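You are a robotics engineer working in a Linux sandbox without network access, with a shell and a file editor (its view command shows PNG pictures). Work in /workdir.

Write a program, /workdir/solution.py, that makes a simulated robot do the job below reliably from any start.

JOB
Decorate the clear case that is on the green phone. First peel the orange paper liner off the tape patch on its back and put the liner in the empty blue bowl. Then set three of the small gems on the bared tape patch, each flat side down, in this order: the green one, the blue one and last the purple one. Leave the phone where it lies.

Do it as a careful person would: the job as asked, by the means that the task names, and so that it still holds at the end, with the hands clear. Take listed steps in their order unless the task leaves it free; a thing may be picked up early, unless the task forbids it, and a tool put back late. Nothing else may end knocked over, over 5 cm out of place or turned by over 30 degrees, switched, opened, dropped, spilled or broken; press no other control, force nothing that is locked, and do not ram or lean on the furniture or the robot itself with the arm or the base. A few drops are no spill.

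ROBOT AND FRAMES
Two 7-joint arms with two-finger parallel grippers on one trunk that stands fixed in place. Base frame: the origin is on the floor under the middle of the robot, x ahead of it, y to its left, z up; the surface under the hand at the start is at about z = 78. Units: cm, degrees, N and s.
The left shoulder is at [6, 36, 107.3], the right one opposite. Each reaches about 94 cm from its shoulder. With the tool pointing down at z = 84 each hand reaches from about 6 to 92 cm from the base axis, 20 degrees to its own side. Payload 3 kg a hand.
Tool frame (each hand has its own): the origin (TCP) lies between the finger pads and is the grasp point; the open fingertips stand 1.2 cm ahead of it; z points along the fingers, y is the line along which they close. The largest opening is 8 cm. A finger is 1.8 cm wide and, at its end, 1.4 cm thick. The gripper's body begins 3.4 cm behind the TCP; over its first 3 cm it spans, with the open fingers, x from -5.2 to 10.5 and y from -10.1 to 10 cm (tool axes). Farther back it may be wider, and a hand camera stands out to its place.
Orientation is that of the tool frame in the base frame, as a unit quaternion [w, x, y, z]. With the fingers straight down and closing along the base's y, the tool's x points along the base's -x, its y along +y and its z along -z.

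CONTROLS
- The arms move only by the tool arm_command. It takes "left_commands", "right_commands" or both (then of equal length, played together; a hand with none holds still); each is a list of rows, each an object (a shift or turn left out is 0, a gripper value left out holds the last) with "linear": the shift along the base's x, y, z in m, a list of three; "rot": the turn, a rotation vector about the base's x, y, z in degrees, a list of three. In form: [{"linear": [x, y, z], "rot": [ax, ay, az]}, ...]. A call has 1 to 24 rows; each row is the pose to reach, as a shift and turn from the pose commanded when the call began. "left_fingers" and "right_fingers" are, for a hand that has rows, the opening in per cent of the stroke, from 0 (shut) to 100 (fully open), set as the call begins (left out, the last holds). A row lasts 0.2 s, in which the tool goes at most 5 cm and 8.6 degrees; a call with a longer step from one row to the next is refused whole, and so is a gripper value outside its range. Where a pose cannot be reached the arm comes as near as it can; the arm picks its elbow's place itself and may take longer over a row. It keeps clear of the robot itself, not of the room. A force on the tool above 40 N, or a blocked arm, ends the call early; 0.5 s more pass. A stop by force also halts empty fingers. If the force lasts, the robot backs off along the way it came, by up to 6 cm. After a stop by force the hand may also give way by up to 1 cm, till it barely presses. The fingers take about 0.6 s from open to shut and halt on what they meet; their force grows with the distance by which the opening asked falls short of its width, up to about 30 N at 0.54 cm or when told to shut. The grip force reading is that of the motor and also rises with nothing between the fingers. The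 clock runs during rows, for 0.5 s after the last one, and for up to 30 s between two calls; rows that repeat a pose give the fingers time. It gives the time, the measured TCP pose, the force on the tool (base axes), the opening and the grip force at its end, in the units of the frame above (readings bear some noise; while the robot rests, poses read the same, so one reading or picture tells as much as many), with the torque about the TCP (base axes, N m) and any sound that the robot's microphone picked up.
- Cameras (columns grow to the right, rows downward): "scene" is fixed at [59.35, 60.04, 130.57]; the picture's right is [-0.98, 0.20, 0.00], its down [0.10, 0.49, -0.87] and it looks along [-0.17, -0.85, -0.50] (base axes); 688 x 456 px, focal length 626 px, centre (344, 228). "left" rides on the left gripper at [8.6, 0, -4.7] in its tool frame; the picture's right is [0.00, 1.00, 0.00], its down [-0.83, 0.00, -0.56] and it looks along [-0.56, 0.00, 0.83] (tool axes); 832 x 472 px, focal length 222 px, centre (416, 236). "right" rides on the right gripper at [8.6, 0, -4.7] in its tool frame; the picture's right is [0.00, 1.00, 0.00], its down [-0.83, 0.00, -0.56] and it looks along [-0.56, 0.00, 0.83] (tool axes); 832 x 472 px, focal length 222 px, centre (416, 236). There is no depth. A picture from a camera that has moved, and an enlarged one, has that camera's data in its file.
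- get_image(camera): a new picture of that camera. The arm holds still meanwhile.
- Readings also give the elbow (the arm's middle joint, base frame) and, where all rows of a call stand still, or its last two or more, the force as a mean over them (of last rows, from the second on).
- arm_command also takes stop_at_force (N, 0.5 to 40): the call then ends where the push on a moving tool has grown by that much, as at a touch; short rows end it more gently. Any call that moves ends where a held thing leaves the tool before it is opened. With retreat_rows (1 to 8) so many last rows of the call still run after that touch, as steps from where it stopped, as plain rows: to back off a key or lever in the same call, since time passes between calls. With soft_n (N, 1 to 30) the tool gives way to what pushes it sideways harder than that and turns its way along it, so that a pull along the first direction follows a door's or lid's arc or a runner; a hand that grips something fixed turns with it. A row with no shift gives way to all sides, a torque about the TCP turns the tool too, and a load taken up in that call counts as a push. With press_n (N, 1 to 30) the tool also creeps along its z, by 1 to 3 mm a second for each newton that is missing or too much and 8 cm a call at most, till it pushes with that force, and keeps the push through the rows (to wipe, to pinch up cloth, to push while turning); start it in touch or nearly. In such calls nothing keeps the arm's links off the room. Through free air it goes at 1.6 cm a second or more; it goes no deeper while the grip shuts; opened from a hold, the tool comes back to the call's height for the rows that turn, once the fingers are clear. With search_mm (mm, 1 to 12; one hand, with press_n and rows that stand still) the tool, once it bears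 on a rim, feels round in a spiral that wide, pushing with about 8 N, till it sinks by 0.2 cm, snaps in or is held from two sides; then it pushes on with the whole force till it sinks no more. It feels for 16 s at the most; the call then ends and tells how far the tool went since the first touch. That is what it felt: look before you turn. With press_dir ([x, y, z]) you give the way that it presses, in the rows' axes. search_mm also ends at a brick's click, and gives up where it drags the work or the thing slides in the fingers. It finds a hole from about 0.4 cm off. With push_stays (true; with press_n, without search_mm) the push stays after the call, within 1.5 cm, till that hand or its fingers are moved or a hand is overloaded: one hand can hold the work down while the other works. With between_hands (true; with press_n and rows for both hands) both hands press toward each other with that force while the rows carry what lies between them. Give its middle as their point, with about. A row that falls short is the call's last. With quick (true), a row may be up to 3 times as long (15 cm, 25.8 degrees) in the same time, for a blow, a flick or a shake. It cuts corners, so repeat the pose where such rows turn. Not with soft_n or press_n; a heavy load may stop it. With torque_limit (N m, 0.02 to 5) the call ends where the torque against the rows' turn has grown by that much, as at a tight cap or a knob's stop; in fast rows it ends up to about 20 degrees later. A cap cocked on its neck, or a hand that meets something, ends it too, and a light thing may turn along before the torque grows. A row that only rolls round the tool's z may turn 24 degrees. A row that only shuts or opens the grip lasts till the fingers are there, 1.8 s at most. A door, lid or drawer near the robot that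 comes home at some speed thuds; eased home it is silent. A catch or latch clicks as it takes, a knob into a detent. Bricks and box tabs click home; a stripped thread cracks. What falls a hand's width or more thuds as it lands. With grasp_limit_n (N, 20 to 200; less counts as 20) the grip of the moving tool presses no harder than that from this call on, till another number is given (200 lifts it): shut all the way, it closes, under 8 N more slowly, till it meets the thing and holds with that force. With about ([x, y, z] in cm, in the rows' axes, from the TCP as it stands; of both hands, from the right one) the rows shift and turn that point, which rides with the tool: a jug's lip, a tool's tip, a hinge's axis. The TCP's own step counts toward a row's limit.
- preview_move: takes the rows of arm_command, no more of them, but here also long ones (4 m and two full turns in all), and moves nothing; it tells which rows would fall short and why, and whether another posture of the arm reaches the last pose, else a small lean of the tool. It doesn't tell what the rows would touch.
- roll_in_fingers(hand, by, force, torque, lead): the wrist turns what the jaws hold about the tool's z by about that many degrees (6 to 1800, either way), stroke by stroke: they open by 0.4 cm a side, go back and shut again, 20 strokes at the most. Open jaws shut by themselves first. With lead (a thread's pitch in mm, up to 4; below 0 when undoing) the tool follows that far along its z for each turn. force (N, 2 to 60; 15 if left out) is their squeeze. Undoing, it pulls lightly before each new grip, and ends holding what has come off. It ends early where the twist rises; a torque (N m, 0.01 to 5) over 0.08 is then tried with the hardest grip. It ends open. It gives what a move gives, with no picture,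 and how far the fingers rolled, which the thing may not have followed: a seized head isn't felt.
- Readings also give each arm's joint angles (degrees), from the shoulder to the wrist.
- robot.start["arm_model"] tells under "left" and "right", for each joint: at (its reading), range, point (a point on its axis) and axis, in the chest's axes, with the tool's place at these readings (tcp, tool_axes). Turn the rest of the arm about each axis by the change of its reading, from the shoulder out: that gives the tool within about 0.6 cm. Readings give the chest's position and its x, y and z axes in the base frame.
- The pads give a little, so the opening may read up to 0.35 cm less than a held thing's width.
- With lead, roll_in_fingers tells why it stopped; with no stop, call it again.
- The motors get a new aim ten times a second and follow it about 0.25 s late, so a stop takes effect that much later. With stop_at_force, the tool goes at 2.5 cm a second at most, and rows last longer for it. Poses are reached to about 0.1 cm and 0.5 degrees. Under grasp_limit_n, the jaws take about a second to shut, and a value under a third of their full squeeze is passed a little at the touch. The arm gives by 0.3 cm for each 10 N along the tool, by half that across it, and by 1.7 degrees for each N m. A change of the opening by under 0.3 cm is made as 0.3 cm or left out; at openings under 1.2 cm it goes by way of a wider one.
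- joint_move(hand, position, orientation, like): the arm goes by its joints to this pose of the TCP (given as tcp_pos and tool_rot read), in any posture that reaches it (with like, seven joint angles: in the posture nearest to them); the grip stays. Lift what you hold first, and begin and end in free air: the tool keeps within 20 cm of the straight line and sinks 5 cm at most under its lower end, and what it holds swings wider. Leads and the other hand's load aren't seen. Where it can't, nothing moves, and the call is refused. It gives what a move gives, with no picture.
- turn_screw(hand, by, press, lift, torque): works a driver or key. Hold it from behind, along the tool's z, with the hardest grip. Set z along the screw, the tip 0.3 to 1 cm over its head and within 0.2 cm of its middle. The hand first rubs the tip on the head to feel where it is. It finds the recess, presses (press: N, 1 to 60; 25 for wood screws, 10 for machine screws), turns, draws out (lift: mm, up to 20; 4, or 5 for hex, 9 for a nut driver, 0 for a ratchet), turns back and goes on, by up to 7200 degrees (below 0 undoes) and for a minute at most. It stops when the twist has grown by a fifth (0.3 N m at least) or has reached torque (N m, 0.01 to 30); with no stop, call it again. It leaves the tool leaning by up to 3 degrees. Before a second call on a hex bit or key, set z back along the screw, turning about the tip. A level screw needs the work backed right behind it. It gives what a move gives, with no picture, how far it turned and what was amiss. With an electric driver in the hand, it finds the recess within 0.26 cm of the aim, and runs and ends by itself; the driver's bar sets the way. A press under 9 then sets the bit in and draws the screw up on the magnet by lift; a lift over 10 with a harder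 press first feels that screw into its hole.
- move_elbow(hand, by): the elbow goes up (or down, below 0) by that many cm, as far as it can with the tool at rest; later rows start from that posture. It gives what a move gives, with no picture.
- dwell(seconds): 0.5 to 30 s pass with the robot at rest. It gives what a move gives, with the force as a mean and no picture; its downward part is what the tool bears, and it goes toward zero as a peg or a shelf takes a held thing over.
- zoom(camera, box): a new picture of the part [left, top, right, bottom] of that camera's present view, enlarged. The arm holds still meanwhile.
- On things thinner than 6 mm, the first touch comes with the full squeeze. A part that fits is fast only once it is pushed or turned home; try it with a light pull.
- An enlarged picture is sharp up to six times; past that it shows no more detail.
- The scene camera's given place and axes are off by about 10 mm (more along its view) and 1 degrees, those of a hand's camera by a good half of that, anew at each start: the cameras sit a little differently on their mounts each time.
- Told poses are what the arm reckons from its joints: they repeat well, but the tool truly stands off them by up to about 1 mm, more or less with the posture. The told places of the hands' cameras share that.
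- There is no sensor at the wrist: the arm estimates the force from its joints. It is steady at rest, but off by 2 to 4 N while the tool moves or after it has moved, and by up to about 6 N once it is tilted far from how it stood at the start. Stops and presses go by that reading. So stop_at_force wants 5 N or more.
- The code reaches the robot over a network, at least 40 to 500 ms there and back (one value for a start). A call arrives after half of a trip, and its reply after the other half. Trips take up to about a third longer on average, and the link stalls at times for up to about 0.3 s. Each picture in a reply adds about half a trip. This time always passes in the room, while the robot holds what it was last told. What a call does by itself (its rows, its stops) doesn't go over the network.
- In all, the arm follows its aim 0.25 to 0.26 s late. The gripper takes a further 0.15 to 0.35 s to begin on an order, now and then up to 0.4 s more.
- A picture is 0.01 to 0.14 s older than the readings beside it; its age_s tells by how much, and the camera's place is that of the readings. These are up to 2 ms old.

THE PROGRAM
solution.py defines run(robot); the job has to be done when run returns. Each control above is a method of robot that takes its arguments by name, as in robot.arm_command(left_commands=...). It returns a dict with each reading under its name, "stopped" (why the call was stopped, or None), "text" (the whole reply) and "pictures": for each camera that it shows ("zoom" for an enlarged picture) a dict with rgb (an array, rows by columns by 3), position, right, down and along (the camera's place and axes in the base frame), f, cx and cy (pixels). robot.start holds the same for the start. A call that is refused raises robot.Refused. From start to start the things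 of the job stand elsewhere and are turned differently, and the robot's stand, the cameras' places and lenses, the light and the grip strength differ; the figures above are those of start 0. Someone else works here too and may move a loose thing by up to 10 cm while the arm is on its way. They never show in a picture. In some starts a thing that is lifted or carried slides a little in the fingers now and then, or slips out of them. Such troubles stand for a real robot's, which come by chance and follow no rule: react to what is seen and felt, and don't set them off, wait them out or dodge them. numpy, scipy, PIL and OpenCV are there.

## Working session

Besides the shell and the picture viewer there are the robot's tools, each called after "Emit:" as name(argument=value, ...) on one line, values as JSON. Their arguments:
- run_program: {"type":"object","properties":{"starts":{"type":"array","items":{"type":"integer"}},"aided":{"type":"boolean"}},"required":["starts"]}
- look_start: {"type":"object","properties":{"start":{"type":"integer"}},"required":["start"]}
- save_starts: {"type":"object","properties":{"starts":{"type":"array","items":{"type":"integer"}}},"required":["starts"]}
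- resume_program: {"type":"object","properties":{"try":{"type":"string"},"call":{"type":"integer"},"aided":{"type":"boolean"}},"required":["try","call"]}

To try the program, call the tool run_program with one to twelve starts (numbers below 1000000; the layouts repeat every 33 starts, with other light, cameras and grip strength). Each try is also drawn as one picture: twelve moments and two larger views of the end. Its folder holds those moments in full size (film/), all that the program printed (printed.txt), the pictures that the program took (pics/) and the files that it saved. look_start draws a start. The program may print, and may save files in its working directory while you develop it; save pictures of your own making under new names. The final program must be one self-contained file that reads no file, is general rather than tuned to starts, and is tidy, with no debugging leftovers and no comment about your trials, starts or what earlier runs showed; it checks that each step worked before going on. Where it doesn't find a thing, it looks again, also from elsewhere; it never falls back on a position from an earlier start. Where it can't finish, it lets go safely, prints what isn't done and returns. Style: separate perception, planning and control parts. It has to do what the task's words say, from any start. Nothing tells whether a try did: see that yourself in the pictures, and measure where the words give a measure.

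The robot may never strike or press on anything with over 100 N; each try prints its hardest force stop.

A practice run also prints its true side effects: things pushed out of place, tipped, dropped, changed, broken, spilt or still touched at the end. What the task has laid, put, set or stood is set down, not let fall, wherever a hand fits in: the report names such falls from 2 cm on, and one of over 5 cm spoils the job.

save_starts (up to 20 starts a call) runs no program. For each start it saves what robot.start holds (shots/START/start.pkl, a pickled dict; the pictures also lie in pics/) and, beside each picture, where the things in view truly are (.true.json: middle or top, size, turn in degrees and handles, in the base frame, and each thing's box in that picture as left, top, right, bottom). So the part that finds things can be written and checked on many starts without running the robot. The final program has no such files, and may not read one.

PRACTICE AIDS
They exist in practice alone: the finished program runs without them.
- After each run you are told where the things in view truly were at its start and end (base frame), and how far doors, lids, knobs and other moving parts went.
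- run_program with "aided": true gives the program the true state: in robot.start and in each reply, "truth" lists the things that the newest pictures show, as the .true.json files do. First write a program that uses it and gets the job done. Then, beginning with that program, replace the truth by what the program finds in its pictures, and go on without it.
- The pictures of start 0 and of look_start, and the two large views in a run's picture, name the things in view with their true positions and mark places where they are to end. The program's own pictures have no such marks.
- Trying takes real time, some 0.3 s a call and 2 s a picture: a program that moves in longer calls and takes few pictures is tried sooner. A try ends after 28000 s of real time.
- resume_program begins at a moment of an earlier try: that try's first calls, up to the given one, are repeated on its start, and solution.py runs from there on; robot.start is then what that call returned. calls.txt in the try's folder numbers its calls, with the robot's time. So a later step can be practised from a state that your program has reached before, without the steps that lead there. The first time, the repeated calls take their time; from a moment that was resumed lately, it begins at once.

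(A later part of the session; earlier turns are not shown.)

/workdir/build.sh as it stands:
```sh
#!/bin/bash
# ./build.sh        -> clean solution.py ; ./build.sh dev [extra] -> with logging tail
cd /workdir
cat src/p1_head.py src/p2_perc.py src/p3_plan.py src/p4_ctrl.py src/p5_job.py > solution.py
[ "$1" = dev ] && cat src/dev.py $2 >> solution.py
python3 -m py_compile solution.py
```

```bash
cd /workdir && cat src/p3_plan.py src/p4_ctrl.py
```

```text
# ---------------------------------------------------------------------------------------------
# Planning
# ---------------------------------------------------------------------------------------------

TRAVEL_Z = BOWL_RIM_Z + 5.0  # fingertip heights
SIGHTING_HEIGHT = 6.5
CARRY_Z = TABLE_Z + 2.4
UPRIGHT_REACH = 78.5  # farther from its shoulder, a hand has to lean outward
WRIST_REACH = 70.4
WRIST_BEHIND, WRIST_ASIDE = 22.0, 8.8  # from the fingertips, along and across the fingers
MOST_LEAN = 24
GEM_SPACING = 2.9
GEM_OPENING = 2.7
LINER_OPENING = LINER_WIDTH + 1.0


@dataclass(frozen=True)
class Pose:
    """Where the middle of the fingertips is, with the fingers pointing down.

    At yaw 0 the camera looks along +x. A positive lean swings the fingertips away from it,
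    and a positive roll swings them to its right.
    """
    x: float
    y: float
    z: float
    yaw: float
    lean: float = 0.0
    roll: float = 0.0

    @property
    def place(self):
        return np.array([self.x, self.y])

    @property
    def rotation(self):
        return Rotation.from_euler("ZYX", [self.yaw, 180 - self.lean, self.roll], degrees=True)

    @property
    def tcp(self):
        return np.array([self.x, self.y, self.z]) - self.rotation.apply([0, 0, FINGERTIP])

    def at(self, place):
        return replace(self, x=float(place[0]), y=float(place[1]))

    def level(self, z):
        return replace(self, z=float(z))


PARKED = {"left": Pose(44, 48, 118, -30), "right": Pose(44, -48, 118, 30)}
VANTAGE_POINTS = (
    ("left", Pose(33, 13, 103, 0)), ("left", Pose(56, 20, 100, 0)),
    ("right", Pose(31, -12, 103, 0)), ("right", Pose(58, -10, 100, 0)),
    ("left", Pose(40, 38, 100, -10)), ("left", Pose(42, 22, 98, -140)), ("left", Pose(66, 30, 96, -60)),
    ("right", Pose(40, -30, 100, 0)), ("right", Pose(42, -6, 98, 150)), ("right", Pose(70, -8, 96, 70)),
)

# Boxes of the hand above the fingers: x range and half width in tool axes, and underside above the TCP.
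HAND_BOXES = (((-2.3, 2.3), 10.1, 3.4), ((-5.2, -2.3), 2.2, 4.4),
              ((2.3, 7.0), 2.2, 5.4), ((7.0, 10.6), 2.2, 4.6))


def interpolate(poses, step, turn=7.0):
    """Poses along straight lines through the given ones, at most `step` and `turn` apart."""
    path = []
    for start, goal in zip(poses, poses[1:]):
        a, b = (np.array(astuple(pose)) for pose in (start, goal))
        count = np.ceil(max(np.linalg.norm((b - a)[:3]) / step, np.linalg.norm((b - a)[3:]) / turn, 1))
        path += [Pose(*(a + (b - a) * (k + 1) / count)) for k in range(int(count))]
    return path


def outward(side, place):
    return heading(np.asarray(place) - SHOULDERS[side])


def overreach(side, pose):
    """How much farther from its shoulder the wrist would have to go than it can."""
    fingers = pose.rotation.apply([0, 0, 1])
    offset = np.array([pose.x, pose.y, pose.z]) - WRIST_BEHIND * fingers - [*SHOULDERS[side], SHOULDER_Z]
    along = offset @ fingers
    return float(np.hypot(np.linalg.norm(offset - along * fingers) - WRIST_ASIDE, along)) - WRIST_REACH


def reaching(side, place, z, yaw=None, lean=0.0):
    """A pose over the place that leans outward, beyond `lean`, as far as the arm's length demands."""
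    yaw = outward(side, place) if yaw is None else yaw
    pose = Pose(float(place[0]), float(place[1]), float(z), float(yaw), float(lean))
    way = np.sign(np.cos(np.radians(yaw - outward(side, place)))) or 1.0
    while overreach(side, pose) > 0 and way * pose.lean < MOST_LEAN:
        pose = replace(pose, lean=pose.lean + way)
    return pose


def around_gem(pose, gem):
    """The pose that has the gem between the fingertips: at their lower edge, if they lean."""
    return pose.at(gem + 0.75 * np.tanh(pose.lean / 11) * direction(pose.yaw))


def choose_side(*places):
    """The arm for which all these places lie most easily between too near and too far."""
    def strain(side):
        reaches = np.array([distance(place, SHOULDERS[side]) for place in places])
        return (np.abs(reaches - 55).mean() + 6 * np.maximum(0, reaches - UPRIGHT_REACH).sum()
                + 12 * np.maximum(0, 34 - reaches).sum())
    return min(SHOULDERS, key=strain)


def bowl_clearance(pose, bowl):
    """The least distance between the underside of the hand and the bowl's rim."""
    points = [(x, y, -height) for (back, front), half, height in HAND_BOXES
              for x in np.linspace(back, front, 15) for y in np.linspace(-half, half, 21)]
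    points = pose.tcp + pose.rotation.apply(points)
    beside = np.abs(np.linalg.norm(points[:, :2] - bowl, axis=1) - BOWL_RADIUS)
    return float(np.maximum(beside - 0.3, points[:, 2] - BOWL_RIM_Z).min())


def finger_clearance(pose, clutter):
    """The least distance between the opened fingers and things that lie about."""
    if not len(clutter):
        return np.inf
    local = np.abs((clutter - pose.place) @ np.array([direction(pose.yaw), direction(pose.yaw + 90)]).T)
    return float(np.linalg.norm(np.maximum(local - [0.9, GEM_OPENING / 2 + 1.4], 0), axis=1).min())


def gem_grips(side, gem, z, bowl, clutter, tried):
    """Poses for taking a gem, the best first: clear of the bowl and clutter, upright, and untried."""
    rated = []
    for turn in np.arange(-100, 200, 10) * (1 if side == "right" else -1):
        for lean in (0, 5, 10, 15, 20):
            pose = around_gem(reaching(side, gem, z, outward(side, gem) + turn, lean), gem)
            clearance = bowl_clearance(pose, bowl)
            if clearance > 0.15 and overreach(side, pose) < 1.2:
                cost = (abs(turn) / 60 + 0.3 * abs(pose.lean) + 20 * max(0.0, 0.6 - clearance)
                        + 5 * max(0.0, overreach(side, pose))
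                        + 4 * max(0.0, 1.5 - finger_clearance(pose, clutter))
                        + sum(abs(nearest_turn(pose.yaw - yaw, 0, 180)) < 25 for yaw in tried))
                rated.append((cost, pose))
    return [pose for _, pose in sorted(rated, key=lambda entry: entry[0])]


def way_round(start, goal, bowl):
    """Places to pass so that low fingers keep clear of the bowl between start and goal."""
    radius = BOWL_RADIUS + 5.5
    length = distance(start, goal)
    along = direction(heading(goal - start))
    across = np.array([-along[1], along[0]])
    ahead, aside = (bowl - start) @ along, (bowl - start) @ across
    away = -1.0 if aside > 0 else 1.0
    arc = [(ahead + radius * np.sin(a), aside + away * radius * np.cos(a))
           for a in np.radians(np.arange(-75, 76, 15))]
    return [start + s * along + d * across for s, d in arc if 0 < s < length and d * away > 0]


def free_slot(tape, taken):
    """The next place in a row along the tape that leaves room for the fingers."""
    slots = [tape.point(along) for along in np.arange(-GEM_SPACING, LINER_LENGTH / 2 - 1.4, 0.1)]
    return max(slots, key=lambda slot: min([distance(slot, gem) for gem in taken] + [GEM_SPACING - 0.05]))


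def peel_path(side, grip):
    """Up and over the liner, so that it rolls off the tape without dragging the phone."""
    return [reaching(side, grip.place + forward * direction(grip.yaw), grip.z + up, grip.yaw)
            for forward, up in ((0, 1), (1, 2.5), (3, 4.5), (5, 7), (7, 10), (8, 13))]


# ---------------------------------------------------------------------------------------------
# Control
# ---------------------------------------------------------------------------------------------

ROWS_PER_CALL = 24
FULL_OPENING = 8.0


class Hand:
    """One arm with its gripper and camera."""

    def __init__(self, robot, side):
        self.robot, self.side = robot, side
        self.reading = robot.start
        self.mount = np.zeros(6)
        self.yaw_hint = 0.0
        self.asked_opening = FULL_OPENING
        self.load = None

    def read(self, name):
        return self.reading[f"{self.side}_{name}"]

    @property
    def rotation(self):
        w, x, y, z = self.read("tool_rot")
        return Rotation.from_quat([x, y, z, w])

    @property
    def pose(self):
        axes = self.rotation.as_matrix()
        yaw = nearest_turn(heading(-axes[:, 0]), self.yaw_hint, 360)
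        lean, roll = np.degrees([np.arcsin(-axes[2, 0]), np.arctan2(-axes[2, 1], -axes[2, 2])])
        return Pose(*(self.read("tcp_pos") + FINGERTIP * axes[:, 2]), yaw, lean, roll)

    @property
    def feels_gem(self):
        return self.read("grasp_force") > 1.0 and self.read("finger_gap") < GEM_WIDTH + 0.2

    @property
    def feels_liner(self):
        return self.asked_opening == 0 and self.read("finger_gap") > 0.07

    def look(self):
        return View(self.robot.get_image(camera=self.side)["pictures"][self.side], self.mount)

    def row(self, pose):
        return {"linear": ((pose.tcp - self.read("tcp_pos")) / 100).tolist(),
                "rot": (pose.rotation * self.rotation.inv()).as_rotvec(degrees=True).tolist()}

    def command(self, rows, opening=None, **options):
        options[f"{self.side}_commands"] = rows
        if opening is not None:
            self.asked_opening = opening
            options["grasp_limit_n"] = 20 if opening == 0 else 200  # a limit makes other openings inexact
            options[f"{self.side}_fingers"] = 100 * opening / FULL_OPENING
        self.reading = self.robot.arm_command(**options)
        return not self.reading["stopped"]

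    def can_reach(self, *waypoints):
        """Whether the arm could follow these poses from where it stands."""
        rows = [self.row(pose) for pose in interpolate([self.pose, *waypoints], step=20, turn=45)]
        return "fall short" not in self.robot.preview_move(**{f"{self.side}_commands": rows})["text"]

    def follow(self, *waypoints, step=4.0, **options):
        """Moves along straight lines; False if something stopped the hand."""
        path = interpolate([self.pose, *waypoints], step)
        for first in range(0, len(path), ROWS_PER_CALL):
            part = path[first:first + ROWS_PER_CALL]
            self.yaw_hint = (part[0].yaw + part[-1].yaw) / 2
            if not self.command([self.row(pose) for pose in part], **options):
                return False
        return True

    def move(self, *waypoints, tolerance=0.7, **options):
        """Moves through free air and makes sure that the hand got there."""
        if not self.follow(*waypoints, **options):
            raise Trouble(f"the {self.side} hand was stopped: {self.reading['stopped']}")
        if np.linalg.norm(waypoints[-1].tcp - self.read("tcp_pos")) > tolerance:
            raise Trouble(f"the {self.side} hand fell short of its goal")

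    def travel(self, goal, **options):
        """Goes up, across above everything on the table, and down."""
        here = self.pose
        self.move(here.level(max(here.z, TRAVEL_Z)), goal.level(max(goal.z, TRAVEL_Z)), goal, **options)

    def rise(self, goal):
        """Lifts the fingertips to an exact height; a pressing arm gives up its push before it moves."""
        for _ in range(5):
            self.follow(goal, step=0.1)
            if self.pose.z > goal.z - 0.07:
                return
        raise Trouble("the fingers did not come off the surface")

    def rest(self, rows=4, **options):
        self.command([{"linear": [0.0, 0.0, 0.0]}] * rows, **options)

    def set_opening(self, opening, **options):
        self.rest(opening=opening, **options)

    def release(self, opening):
        self.set_opening(opening)
        self.load = None

    def touch_down(self, over, surface):
        """Lowers the fingertips till they bear lightly; gives the pose in which they do."""
        if self.follow(over.level(surface + 0.9), step=0.5, stop_at_force=8):
            if self.follow(over.level(surface - 0.9), step=0.05, stop_at_force=5):
                raise Trouble("the fingers met no surface")
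        self.rest(press_n=4)
        return over.level(self.pose.z)

    def close_gently(self, start, end):
        """Slides the fingertips together over a surface, in the least steps that the jaws make."""
        for opening in np.arange(start - 0.32, end - 0.01, -0.32):
            self.rest(press_n=7)
            self.set_opening(opening)

    def shut(self):
        """Shuts the jaws just above a surface; a little higher if the fingertips bind on it."""
        for _ in range(3):
            if self.command([{"linear": [0.0, 0.0, 0.0]}] * 7, opening=0.0):
                return
            self.rise(self.pose.level(self.pose.z + 0.15))

    def spring_fingers(self, opening):
        """Sets the jaws a little narrower than a gem, so that they can be pushed over its rim.

        The jaws squeeze hard on anything wider than the opening asked, which shoots a domed gem
        out. They leave out very small changes, so asking for slightly more keeps them springy.
        """
        for allowance in (0.13, 0.09):
            self.set_opening(opening + 0.65)
            self.set_opening(opening)
            self.set_opening(opening + allowance)
            if self.read("finger_gap") < opening + 0.15:
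                return
        raise Trouble("the jaws did not keep their opening")
```

```bash
cd /workdir && cat src/p5_job.py; cat src/dev.py; cat tmp/e_flip.py
```

```text
# ---------------------------------------------------------------------------------------------
# The job
# ---------------------------------------------------------------------------------------------

ATTEMPTS = 10


class Job:
    """The steps of the job, with what the hands' cameras have last shown."""

    def __init__(self, robot):
        self.robot = robot
        self.hands = {side: Hand(robot, side) for side in SHOULDERS}
        self.places = {}       # "bowl" and the gems' colours
        self.ranges = {}       # from how far each of them was seen
        self.phone = None
        self.tape_offset = 0.0  # of the tape's centre from the phone's, along the phone
        self.liner_in_bowl = False
        self.on_tape = {}
        self.tried_yaws = []
        self.attempt = 0

    # ----- looking -----

    def note(self, name, place, view):
        """Keeps the closest sighting of a thing, or a newer one if the thing has moved."""
        seen_from = np.linalg.norm(view.position - [*place, TABLE_Z])
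        if (name not in self.places or seen_from < self.ranges[name] + 5
                or distance(place, self.places[name]) > 0.04 * seen_from):
            self.places[name], self.ranges[name] = place, seen_from

    def look(self, hand):
        view = hand.look()
        if self.phone is None:
            self.phone = find_phone(view)
        bowl = find_bowl(view)
        if bowl is not None:
            self.note("bowl", bowl, view)
        for colour in GEM_ORDER:
            gem = self.see_gem(view, colour)
            if gem is not None:
                self.note(colour, gem, view)
        return view

    def on_phone(self, place):
        return bool((np.abs(self.phone.local(place)) < [PHONE_LENGTH / 2, PHONE_WIDTH / 2]).all())

    def see_gem(self, view, colour):
        """The gem of this colour that is nearest to the camera, on the table or on the case."""
        gems = find_gems(view, colour)
        if self.phone is not None:
            gems = ([gem for gem in find_gems(view, colour, CASE_Z) if self.on_phone(gem)] or gems)
        return min(gems, key=lambda gem: distance(gem, view.position), default=None)

    def search(self, what, found):
        """Looks from one place after another till `found(view)` gives something."""
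        for side, pose in VANTAGE_POINTS:
            hand = self.take_hand(side)
            hand.travel(pose, tolerance=5, opening=None if hand.load else FULL_OPENING)
            result = found(self.look(hand))
            if result is not None:
                return result
        raise Trouble(f"the {what} was not found")

    def locate(self, name):
        if name not in self.places:
            self.search(name if name == "bowl" else f"{name} gem", lambda view: self.places.get(name))
        return self.places[name]

    def view_phone(self, hand, from_side=0):
        """Looks at the phone from above, searching for it if need be, and gives that view."""
        for back, turn in ((1.5, from_side), (6.0, 40), (1.5, 0), (6.0, -40), (1.5, 0)):
            if self.phone is None:
                self.search("phone", lambda view: self.phone)
            place = self.phone.point(-back)
            self.take_hand(hand.side).travel(
                reaching(hand.side, place, CASE_Z + 13, outward(hand.side, place) + turn), tolerance=3)
            view = self.look(hand)
            phone = find_phone(view)
            if phone is not None or back > 1.5:
                self.phone = phone
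            if phone is not None and distance(phone.centre, place) < back + 3:
                return view
        raise Trouble("the phone was not seen from above")

    def phone_has_stayed(self, view):
        phone = find_phone_end(view, self.phone)
        return (phone is not None and distance(phone.centre, self.phone.centre) < 0.8
                and abs(phone.angle - self.phone.angle) < 6)

    @property
    def tape(self):
        return replace(self.phone, centre=self.phone.point(self.tape_offset))

    def lies_on_tape(self, gem):
        margin = GEM_WIDTH / 2
        return bool((np.abs(self.tape.local(gem)) < [LINER_LENGTH / 2 - margin, LINER_WIDTH / 2 - margin]).all())

    # ----- the hands -----

    def take_hand(self, side):
        """Gives one hand, after moving the other out of its way."""
        for other in self.hands.values():
            if other.side != side and np.linalg.norm(other.pose.tcp - PARKED[other.side].tcp) > 5:
                other.travel(PARKED[other.side], tolerance=5)
        return self.hands[side]

    @staticmethod
    def holds(hand, name):
        """Whether the liner, or the gem of that colour, is in the fingers."""
        if name == "liner":
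            return hand.feels_liner
        return hand.feels_gem or gem_shows_at(hand.look(), name, hand.pose.place, hand.pose.z)

    def check_load(self, hand, name):
        had, hand.load = hand.load, name if self.holds(hand, name) else None
        if not hand.load:
            thing = name if name == "liner" else f"{name} gem"
            raise Trouble(f"the {thing} slipped out of the fingers" if had else f"the fingers missed the {thing}")

    def let_go(self):
        """Sets down whatever a hand still holds and lifts both hands clear."""
        for hand in self.hands.values():
            if hand.load and self.holds(hand, hand.load):
                hand.follow(hand.pose.level(TABLE_Z - 0.3), step=0.2, stop_at_force=5)
            if hand.asked_opening < GEM_OPENING:
                hand.release(GEM_OPENING)
            if hand.pose.z < TRAVEL_Z:
                hand.follow(hand.pose.level(TRAVEL_Z), step=1.5)

    def persist(self, step, *arguments):
        """Runs a step till it works; each attempt begins by looking afresh."""
        for self.attempt in range(ATTEMPTS):
            try:
                return step(*arguments)
            except (Trouble, self.robot.Refused) as trouble:
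                self.let_go()
                if self.attempt == ATTEMPTS - 1:
                    raise Trouble(str(trouble)) from trouble
                print(f"Trying again: {trouble}.")

    # ----- getting ready -----

    def calibrate(self, side):
        """Finds how a hand's camera truly sits, from several views of the liner's corners."""
        hand = self.take_hand(side)
        hand.set_opening(FULL_OPENING)
        if self.phone is None:
            self.look(hand)
        self.view_phone(hand)
        place = self.phone.point(-2.5)
        sightings = []
        for turn, height in ((-55, 14), (-55, 6), (0, 6), (55, 6), (55, 14)):
            yaw = outward(side, place) + turn * (1 - 0.2 * (self.attempt % 3))
            hand.move(reaching(side, place, CASE_Z + height + self.attempt % 4, yaw), tolerance=3)
            view = hand.look()
            found = find_flat_liner(view, self.phone)
            if found is not None:
                sightings.append((view, view.to_pixels(found[1], CASE_Z)))
        if len(sightings) < 4:
            raise Trouble("the liner was not seen from enough sides")
        mount, error = fit_mount(sightings, CASE_Z)
        if error > 1.5:
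            raise Trouble("the views of the liner do not agree")
        hand.mount = mount
        self.places.clear()
        found = find_flat_liner(self.view_phone(hand), self.phone)
        if found is None:
            raise Trouble("the liner was not seen on the phone")
        self.tape_offset = float(self.phone.local(found[0].centre)[0])

    # ----- the liner -----

    def grip_liner(self, hand, over, surface):
        """Pushes the liner's long edges together till it rucks up, and shuts on the ruck."""
        contact = hand.touch_down(over, surface)
        hand.close_gently(LINER_OPENING, LINER_WIDTH - 1.6)
        lifted = contact.level(contact.z + 0.3)
        grip = lifted.at(lifted.place + 0.8 * direction(lifted.yaw))
        hand.rise(lifted)
        hand.follow(grip.level(hand.pose.z), step=0.3)
        hand.shut()
        self.check_load(hand, "liner")
        return grip

    def keep_phone_in_place(self, hand, grip):
        """Takes back, by the liner, what the pinch has shifted the phone sideways, while it follows."""
        across, most = direction(self.phone.angle + 90), LINER_WIDTH / 2
        for _ in range(3):
            phone = find_phone_end(hand.look(), self.phone)
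            if phone is None:
                break
            shift = (phone.point(-PHONE_LENGTH / 4) - self.phone.point(-PHONE_LENGTH / 4)) @ across
            if not 0.2 < abs(shift) < most:
                break
            grip, most = grip.at(grip.place - shift * across), 0.8 * abs(shift)
            hand.follow(grip, step=0.2, stop_at_force=12)
        return grip

    def peel_liner(self, hand):
        inset = (1.5, 2.3, 3.2)[self.attempt % 3] - LINER_LENGTH / 2
        over = reaching(hand.side, self.tape.point(inset), CASE_Z + SIGHTING_HEIGHT, self.tape.angle)
        hand.travel(over, opening=LINER_OPENING)
        view = self.look(hand)
        if not self.phone_has_stayed(view):
            raise Trouble("the phone has moved")
        found = find_flat_liner(view, self.phone)
        liner = self.tape if found is None else found[0]
        over = reaching(hand.side, liner.point(inset), CASE_Z + 2, liner.angle)
        hand.move(over)
        grip = self.keep_phone_in_place(hand, self.grip_liner(hand, over, CASE_Z))
        hand.move(*peel_path(hand.side, grip), step=0.4, tolerance=3)

    def pick_up_liner(self, hand, liner):
        """Takes the liner where it has come to lie loose."""
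        hand.set_opening(LINER_OPENING)
        hand.travel(reaching(hand.side, liner.centre, TABLE_Z + 12))
        liner = find_loose_liner(self.look(hand))
        if liner is None:
            raise Trouble("the loose liner was not seen from above")
        liner = liner.turned_like(outward(hand.side, liner.centre))
        over = reaching(hand.side, liner.point(2.0 - liner.length / 2), TRAVEL_Z, liner.angle)
        hand.move(over, over.level(CASE_Z + 3))
        grip = self.grip_liner(hand, over, TABLE_Z)
        hand.move(grip.level(TRAVEL_Z + 2), step=1.0, tolerance=3)

    def view_bowl(self, hand):
        """Looks into the bowl from above, searching for it if need be; gives the view and its centre."""
        for _ in range(4):
            expected = self.locate("bowl")
            yaw = outward(hand.side, expected)
            over = reaching(hand.side, expected + 2.0 * direction(yaw), BOWL_RIM_Z + 11, yaw)
            self.take_hand(hand.side).travel(over, step=3, tolerance=3)
            view = self.look(hand)
            bowl = find_bowl(view)
            if bowl is None:
                del self.places["bowl"]
            elif distance(bowl, expected) < 3:
                return view, bowl
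        raise Trouble("the bowl was not seen from above")

    def lay_liner_in_bowl(self, hand):
        """The liner stands out ahead of the fingers, so they go in behind the bowl's centre."""
        _, bowl = self.view_bowl(hand)
        self.check_load(hand, "liner")
        yaw = outward(hand.side, bowl)
        inside = reaching(hand.side, bowl - 2.5 * direction(yaw), BOWL_RIM_Z - 3.5, yaw)
        hand.move(inside.level(TRAVEL_Z))
        hand.follow(inside, step=0.5, stop_at_force=6)
        hand.release(1.6)
        hand.set_opening(3.2)
        hand.move(inside.level(TRAVEL_Z), step=1.0)

    def liner_is_in_bowl(self, hand):
        """Looks into the bowl and, if the liner is there, at how the bared phone lies."""
        self.liner_in_bowl = liner_lies_in(*self.view_bowl(hand))
        if self.liner_in_bowl:
            self.view_phone(hand)
        return self.liner_in_bowl

    def remove_liner(self):
        bowl = self.locate("bowl")
        hand = self.take_hand(choose_side(self.tape.point(-3), self.tape.point(3), bowl))
        if self.attempt and self.liner_is_in_bowl(hand):
            return
        liner = find_loose_liner(self.view_phone(hand)) or self.search("liner", find_loose_liner)
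        if distance(liner.centre, self.tape.centre) < 3:
            self.peel_liner(self.take_hand(hand.side))
        else:
            hand = self.take_hand(choose_side(liner.centre, bowl))
            self.pick_up_liner(hand, liner)
        self.check_load(hand, "liner")
        self.lay_liner_in_bowl(hand)
        if not self.liner_is_in_bowl(hand):
            raise Trouble("the liner is not in the bowl")

    # ----- the gems -----

    def sight_gem(self, hand, colour):
        """Looks at the gem under the hand; gives the view and the gem's place."""
        view = self.look(hand)
        gem = self.see_gem(view, colour)
        if gem is None:
            del self.places[colour]
            raise Trouble(f"the {colour} gem is not where it was seen")
        self.places[colour] = gem
        return view, gem

    def approach_gem(self, hand, colour):
        """Brings the opened fingers over the gem; gives the pose in which to take it."""
        hand.travel(reaching(hand.side, self.places[colour], TABLE_Z + 13), opening=GEM_OPENING, tolerance=4)
        view, gem = self.sight_gem(hand, colour)
        if distance(gem, hand.pose.place) > 5:
            raise Trouble(f"the {colour} gem has moved")
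        surface = CASE_Z if self.on_phone(gem) else TABLE_Z
        clutter = find_clutter(view, gem, surface)
        grips = gem_grips(hand.side, gem, surface, self.places["bowl"], clutter, self.tried_yaws)
        grip = next((g for g in grips[:25] if hand.can_reach(g.level(TRAVEL_Z), g)), None)
        if grip is None:
            raise Trouble(f"the {colour} gem cannot be reached")
        hand.move(grip.level(TRAVEL_Z), grip.level(surface + SIGHTING_HEIGHT))
        _, place = self.sight_gem(hand, colour)
        if distance(place, gem) > 1:
            raise Trouble(f"the {colour} gem has moved")
        return around_gem(grip, place)

    def take_gem(self, hand, colour, grip):
        """Centres the gem between the fingers, then pushes the springy fingers over its rim."""
        hand.move(grip.level(grip.z + 2))
        contact = hand.touch_down(grip, grip.z)
        self.tried_yaws.append(grip.yaw)
        if contact.z > grip.z + 0.33 + np.sin(np.radians(abs(grip.lean))):
            raise Trouble("the fingers came down on something beside the gem")
        for opening in (GEM_WIDTH + 0.8, GEM_WIDTH + 0.45, GEM_WIDTH + 0.1, GEM_WIDTH + 0.5):
            hand.set_opening(opening)
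        hand.rise(contact.level(contact.z + 0.65))
        hand.spring_fingers(GEM_WIDTH - 0.13)
        hand.move(contact.level(contact.z + 0.4), step=0.1)
        hand.follow(contact.level(contact.z - 0.25), step=0.04)
        hand.rest(rows=2)
        hand.move(contact.level(max(CARRY_Z, contact.z + 1.4)), step=0.3)
        self.check_load(hand, colour)

    def carry_gem(self, hand, colour, lean):
        """Carries the gem low over the table to its place above the tape; gives that pose."""
        here = hand.pose
        entry = reaching(hand.side, self.tape.point(-GEM_SPACING), CARRY_Z, self.tape.angle, lean)
        detour = [here.at(place) for place in way_round(here.place, entry.place, self.places["bowl"])]
        hand.move(*detour, entry, step=2.0)
        self.check_load(hand, colour)
        if not self.phone_has_stayed(hand.look()):
            self.view_phone(hand)
        slot = free_slot(self.tape, self.on_tape.values())
        gripped = around_gem(replace(entry, yaw=self.tape.angle, lean=lean), slot)
        over = reaching(hand.side, gripped.place, CARRY_Z, gripped.yaw, lean)
        hand.move(over, step=2.0)
        self.check_load(hand, colour)
        return over

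    def gem_is_set(self, hand, colour):
        """Notes where gems lie on the tape, from more sides if one that should be there does not show."""
        expected, self.on_tape = {colour, *self.on_tape}, {}
        for from_side in (0, 35, -35):
            view = self.view_phone(hand, from_side)
            for name in GEM_ORDER:
                gem = self.see_gem(view, name)
                if gem is not None and self.lies_on_tape(gem):
                    self.on_tape[name] = gem
            if expected <= self.on_tape.keys():
                break
        return colour in self.on_tape

    def set_gem(self, colour):
        self.locate("bowl")
        gem = self.locate(colour)
        hand = self.take_hand(choose_side(gem, free_slot(self.tape, self.on_tape.values())))
        if self.on_phone(gem) and self.gem_is_set(hand, colour):
            return
        grip = self.approach_gem(hand, colour)
        self.take_gem(hand, colour, grip)
        contact = hand.touch_down(self.carry_gem(hand, colour, grip.lean), CASE_Z)
        hand.release(GEM_WIDTH + 0.5)
        hand.move(contact.level(contact.z + 1.0), step=0.1)
        if not self.gem_is_set(hand, colour):
            raise Trouble(f"the {colour} gem is not on the tape")
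        self.tried_yaws.clear()

    # ----- all of it -----

    def steps_left(self):
        """What is still to do, in order: (words, step, arguments)."""
        steps = [] if self.liner_in_bowl else [("put the liner in the bowl", self.remove_liner, ())]
        return steps + [(f"set the {colour} gem on the tape", self.set_gem, (colour,))
                        for colour in GEM_ORDER if colour not in self.on_tape]

    def run(self):
        try:
            for side in self.hands:
                self.persist(self.calibrate, side)
            for _ in range(ATTEMPTS):
                for _, step, arguments in self.steps_left()[:1]:
                    self.persist(step, *arguments)
        except Trouble as trouble:
            print(f"Gave up: {trouble}.")
        for hand in self.hands.values():
            here = hand.pose
            hand.follow(here.level(max(here.z, TRAVEL_Z)), PARKED[hand.side])
        left = [words for words, _, _ in self.steps_left()]
        print(f"Not done: {'; '.join(left)}." if left else "The liner is in the bowl and the gems are on the tape.")


def run(robot):
    Job(robot).run()


# ---- dev only ----
import pickle as _pk, traceback as _tb
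_log = open('log.txt', 'w')
def LOG(*a): print(*a, file=_log, flush=True)
_truth = {'t': []}
def T(name): return [t for t in _truth['t'] if t['name'] == name]
def _look(self):
    r = self.robot.get_image(camera=self.side)
    _truth['t'] = r.get('truth', [])
    return View(r["pictures"][self.side], self.mount)
Hand.look = _look
_cmd = Hand.command
def _command(self, rows, opening=None, **o):
    ok = _cmd(self, rows, opening, **o)
    p = self.pose
    extra = [l[:200] for l in self.reading['text'].split('\n') if not l.startswith(('clock','left_','right_','chest','left joints','right joints','stops so far'))]
    LOG(f"  {self.reading['clock']} {self.side[0]} n{len(rows)} {'' if opening is None else 'op%.2f' % opening} {o or ''} -> {p.x:.2f},{p.y:.2f},{p.z:.2f} y{p.yaw:.0f} l{p.lean:.1f} gap {self.read('finger_gap')} gf {self.read('grasp_force')} F {self.read('wrist_force')}", (self.reading['stopped'] or '')[20:90], extra if not self.reading['stopped'] and extra else '')
    return ok
Hand.command = _command
_fm = fit_mount
def fit_mount(s, z):
    m, e = _fm(s, z); LOG('MOUNT', len(s), m.round(2), round(e, 2)); return m, e
_fpe = find_phone_end
def find_phone_end(v, ph):
    r = _fpe(v, ph); LOG('END', None if r is None else (r.centre.round(2), round(r.angle, 1)), 'was', ph.centre.round(2), round(ph.angle, 1), [(t['centre'], t['yaw']) for t in T('phone')]); return r
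_gsa = gem_shows_at
def gem_shows_at(v, c, p, z):
    r = _gsa(v, c, p, z); LOG('SHOWS', r, round(Plan(v, z + 0.25, p, 0.8, 0.04).mask(c).mean(), 2), [t['centre'] for t in T('flat-back gem') if distance(t['centre'], p) < 6]); return r
def _wrap(name, after=None):
    f = getattr(Job, name)
    def g(self, *a):
        LOG('>', name, [getattr(x, 'side', x) if not isinstance(x, Patch) else 'patch' for x in a])
        try: r = f(self, *a)
        except Trouble as e:
            LOG('TROUBLE in', name, e); raise
        if after: after(self, a, r)
        return r
    setattr(Job, name, g)
def _gem(self, a, r):
    g = r[1]; G = T('flat-back gem')
    if G:
        t = min(G, key=lambda t: distance(t['centre'], g)); e = g - t['centre'][:2]; y = a[0].pose.yaw
        LOG('GEM', a[1], g.round(2), 'err fwd/side', round(e @ direction(y), 2), round(e @ direction(y + 90), 2), 'tilt', t['tilt'])
def _ph(self, a, r):
    for t in T('phone'): LOG('PHONE', t['centre'], t['yaw'], 'seen', self.phone.centre.round(2), round(self.phone.angle, 1), round(self.phone.length, 1), round(self.phone.width, 1), 'off', round(self.tape_offset, 2))
def _bw(self, a, r):
    for t in T('soaking bowl'): LOG('BOWL', t['centre'], 'seen', r[1].round(2))
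    for t in T('orange tape liner'): LOG('LINER', t['centre'], t['own_corners'])
def _set(self, a, r):
    LOG('SET', r, {k: v.round(1).tolist() for k, v in self.on_tape.items()}, [(t['centre'], t['tilt']) for t in T('flat-back gem') if t['centre'][2] > 78.9])
_wrap('sight_gem', _gem); _wrap('view_phone', _ph); _wrap('view_bowl', _bw); _wrap('gem_is_set', _set)
for _n in ('calibrate', 'peel_liner', 'pick_up_liner', 'grip_liner', 'lay_liner_in_bowl', 'search', 'take_gem', 'carry_gem', 'set_gem', 'remove_liner', 'check_load'): _wrap(_n)


def run(robot):
    h = Hand(robot, "left"); h.yaw_hint = -53; h.asked_opening = 1.55
    rng = np.random.default_rng(1)
    g = np.array([33.7, -1.2])
    def truth(look=False):
        r = robot.get_image(camera='left') if look else h.reading
        return min([t for t in r.get('truth', []) if t['name'] == 'flat-back gem'], key=lambda t: distance(t['centre'], g))
    def st(t=None): t = t or truth(); return f"{t['centre'][2]}/{t['tilt']}"
    truth(True)
    h.follow(h.pose.level(78.05), step=0.2); h.set_opening(2.7); h.follow(h.pose.level(84.5))
    cases = [(z, off, o) for o, off in ((1.5, 0.22), (1.4, 0.3)) for z in (0.3, 0.2, 0.1)] * 2
    for k, (z, off, o) in enumerate(cases):
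        t = truth(True); g = np.array(t['centre'][:2])
        if t['tilt'] < 150: print('upright', t); break
        p = reaching('left', g, 78, -53 + rng.uniform(-18, 18))
        h.move(p.level(80), opening=2.7); c = h.touch_down(p, 78)
        for w in (2.35, 2.0, 1.65, 2.05): h.set_opening(w)
        s = st(); h.rise(c.level(c.z + 0.8)); h.set_opening(o)
        q = c.at(c.place - off * direction(c.yaw + 90))
        h.follow(q.level(c.z + 0.65), step=0.1); h.follow(q.level(c.z + z), step=0.04, stop_at_force=10); s += ' down ' + st()
        h.shut(); s += f" shut {st()} gap {h.read('finger_gap')} gf {h.read('grasp_force')}"
        h.follow(q.level(c.z + 1.3), step=0.3); s += ' up ' + st()
        if k < 2: robot.zoom(camera="left", box=[356, 245, 476, 335])
        if k == len(cases) - 1:
            h.follow(replace(q.level(c.z + 1.3), roll=28)); s += ' roll ' + st()
        else: h.follow(q.level(c.z + 0.4), step=0.3)
        h.set_opening(2.7); h.follow(q.level(84.5))
        print((z, off, o), s, 'end', st(truth(True)))
```

```bash
cd /workdir && ./build.sh && tail -5 solution.py && cat tmp/sum.sh
```

```text
        print(f"Not done: {'; '.join(left)}." if left else "The liner is in the bowl and the gems are on the tape.")


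def run(robot):
    Job(robot).run()
#!/bin/bash
for d in runs/$1_start*; do echo "== $d"; grep -E "${2:-^(TROUBLE in (set_gem|remove_liner|calibrate)|END|SET False)}" $d/log.txt | sed 's/array//g' | cut -c1-170; grep "^SET" $d/log.txt | tail -1; grep "^PHONE" $d/log.txt | sed -n '1p;$p' | cut -c1-33 | tr '\n' ' '; echo; done
```

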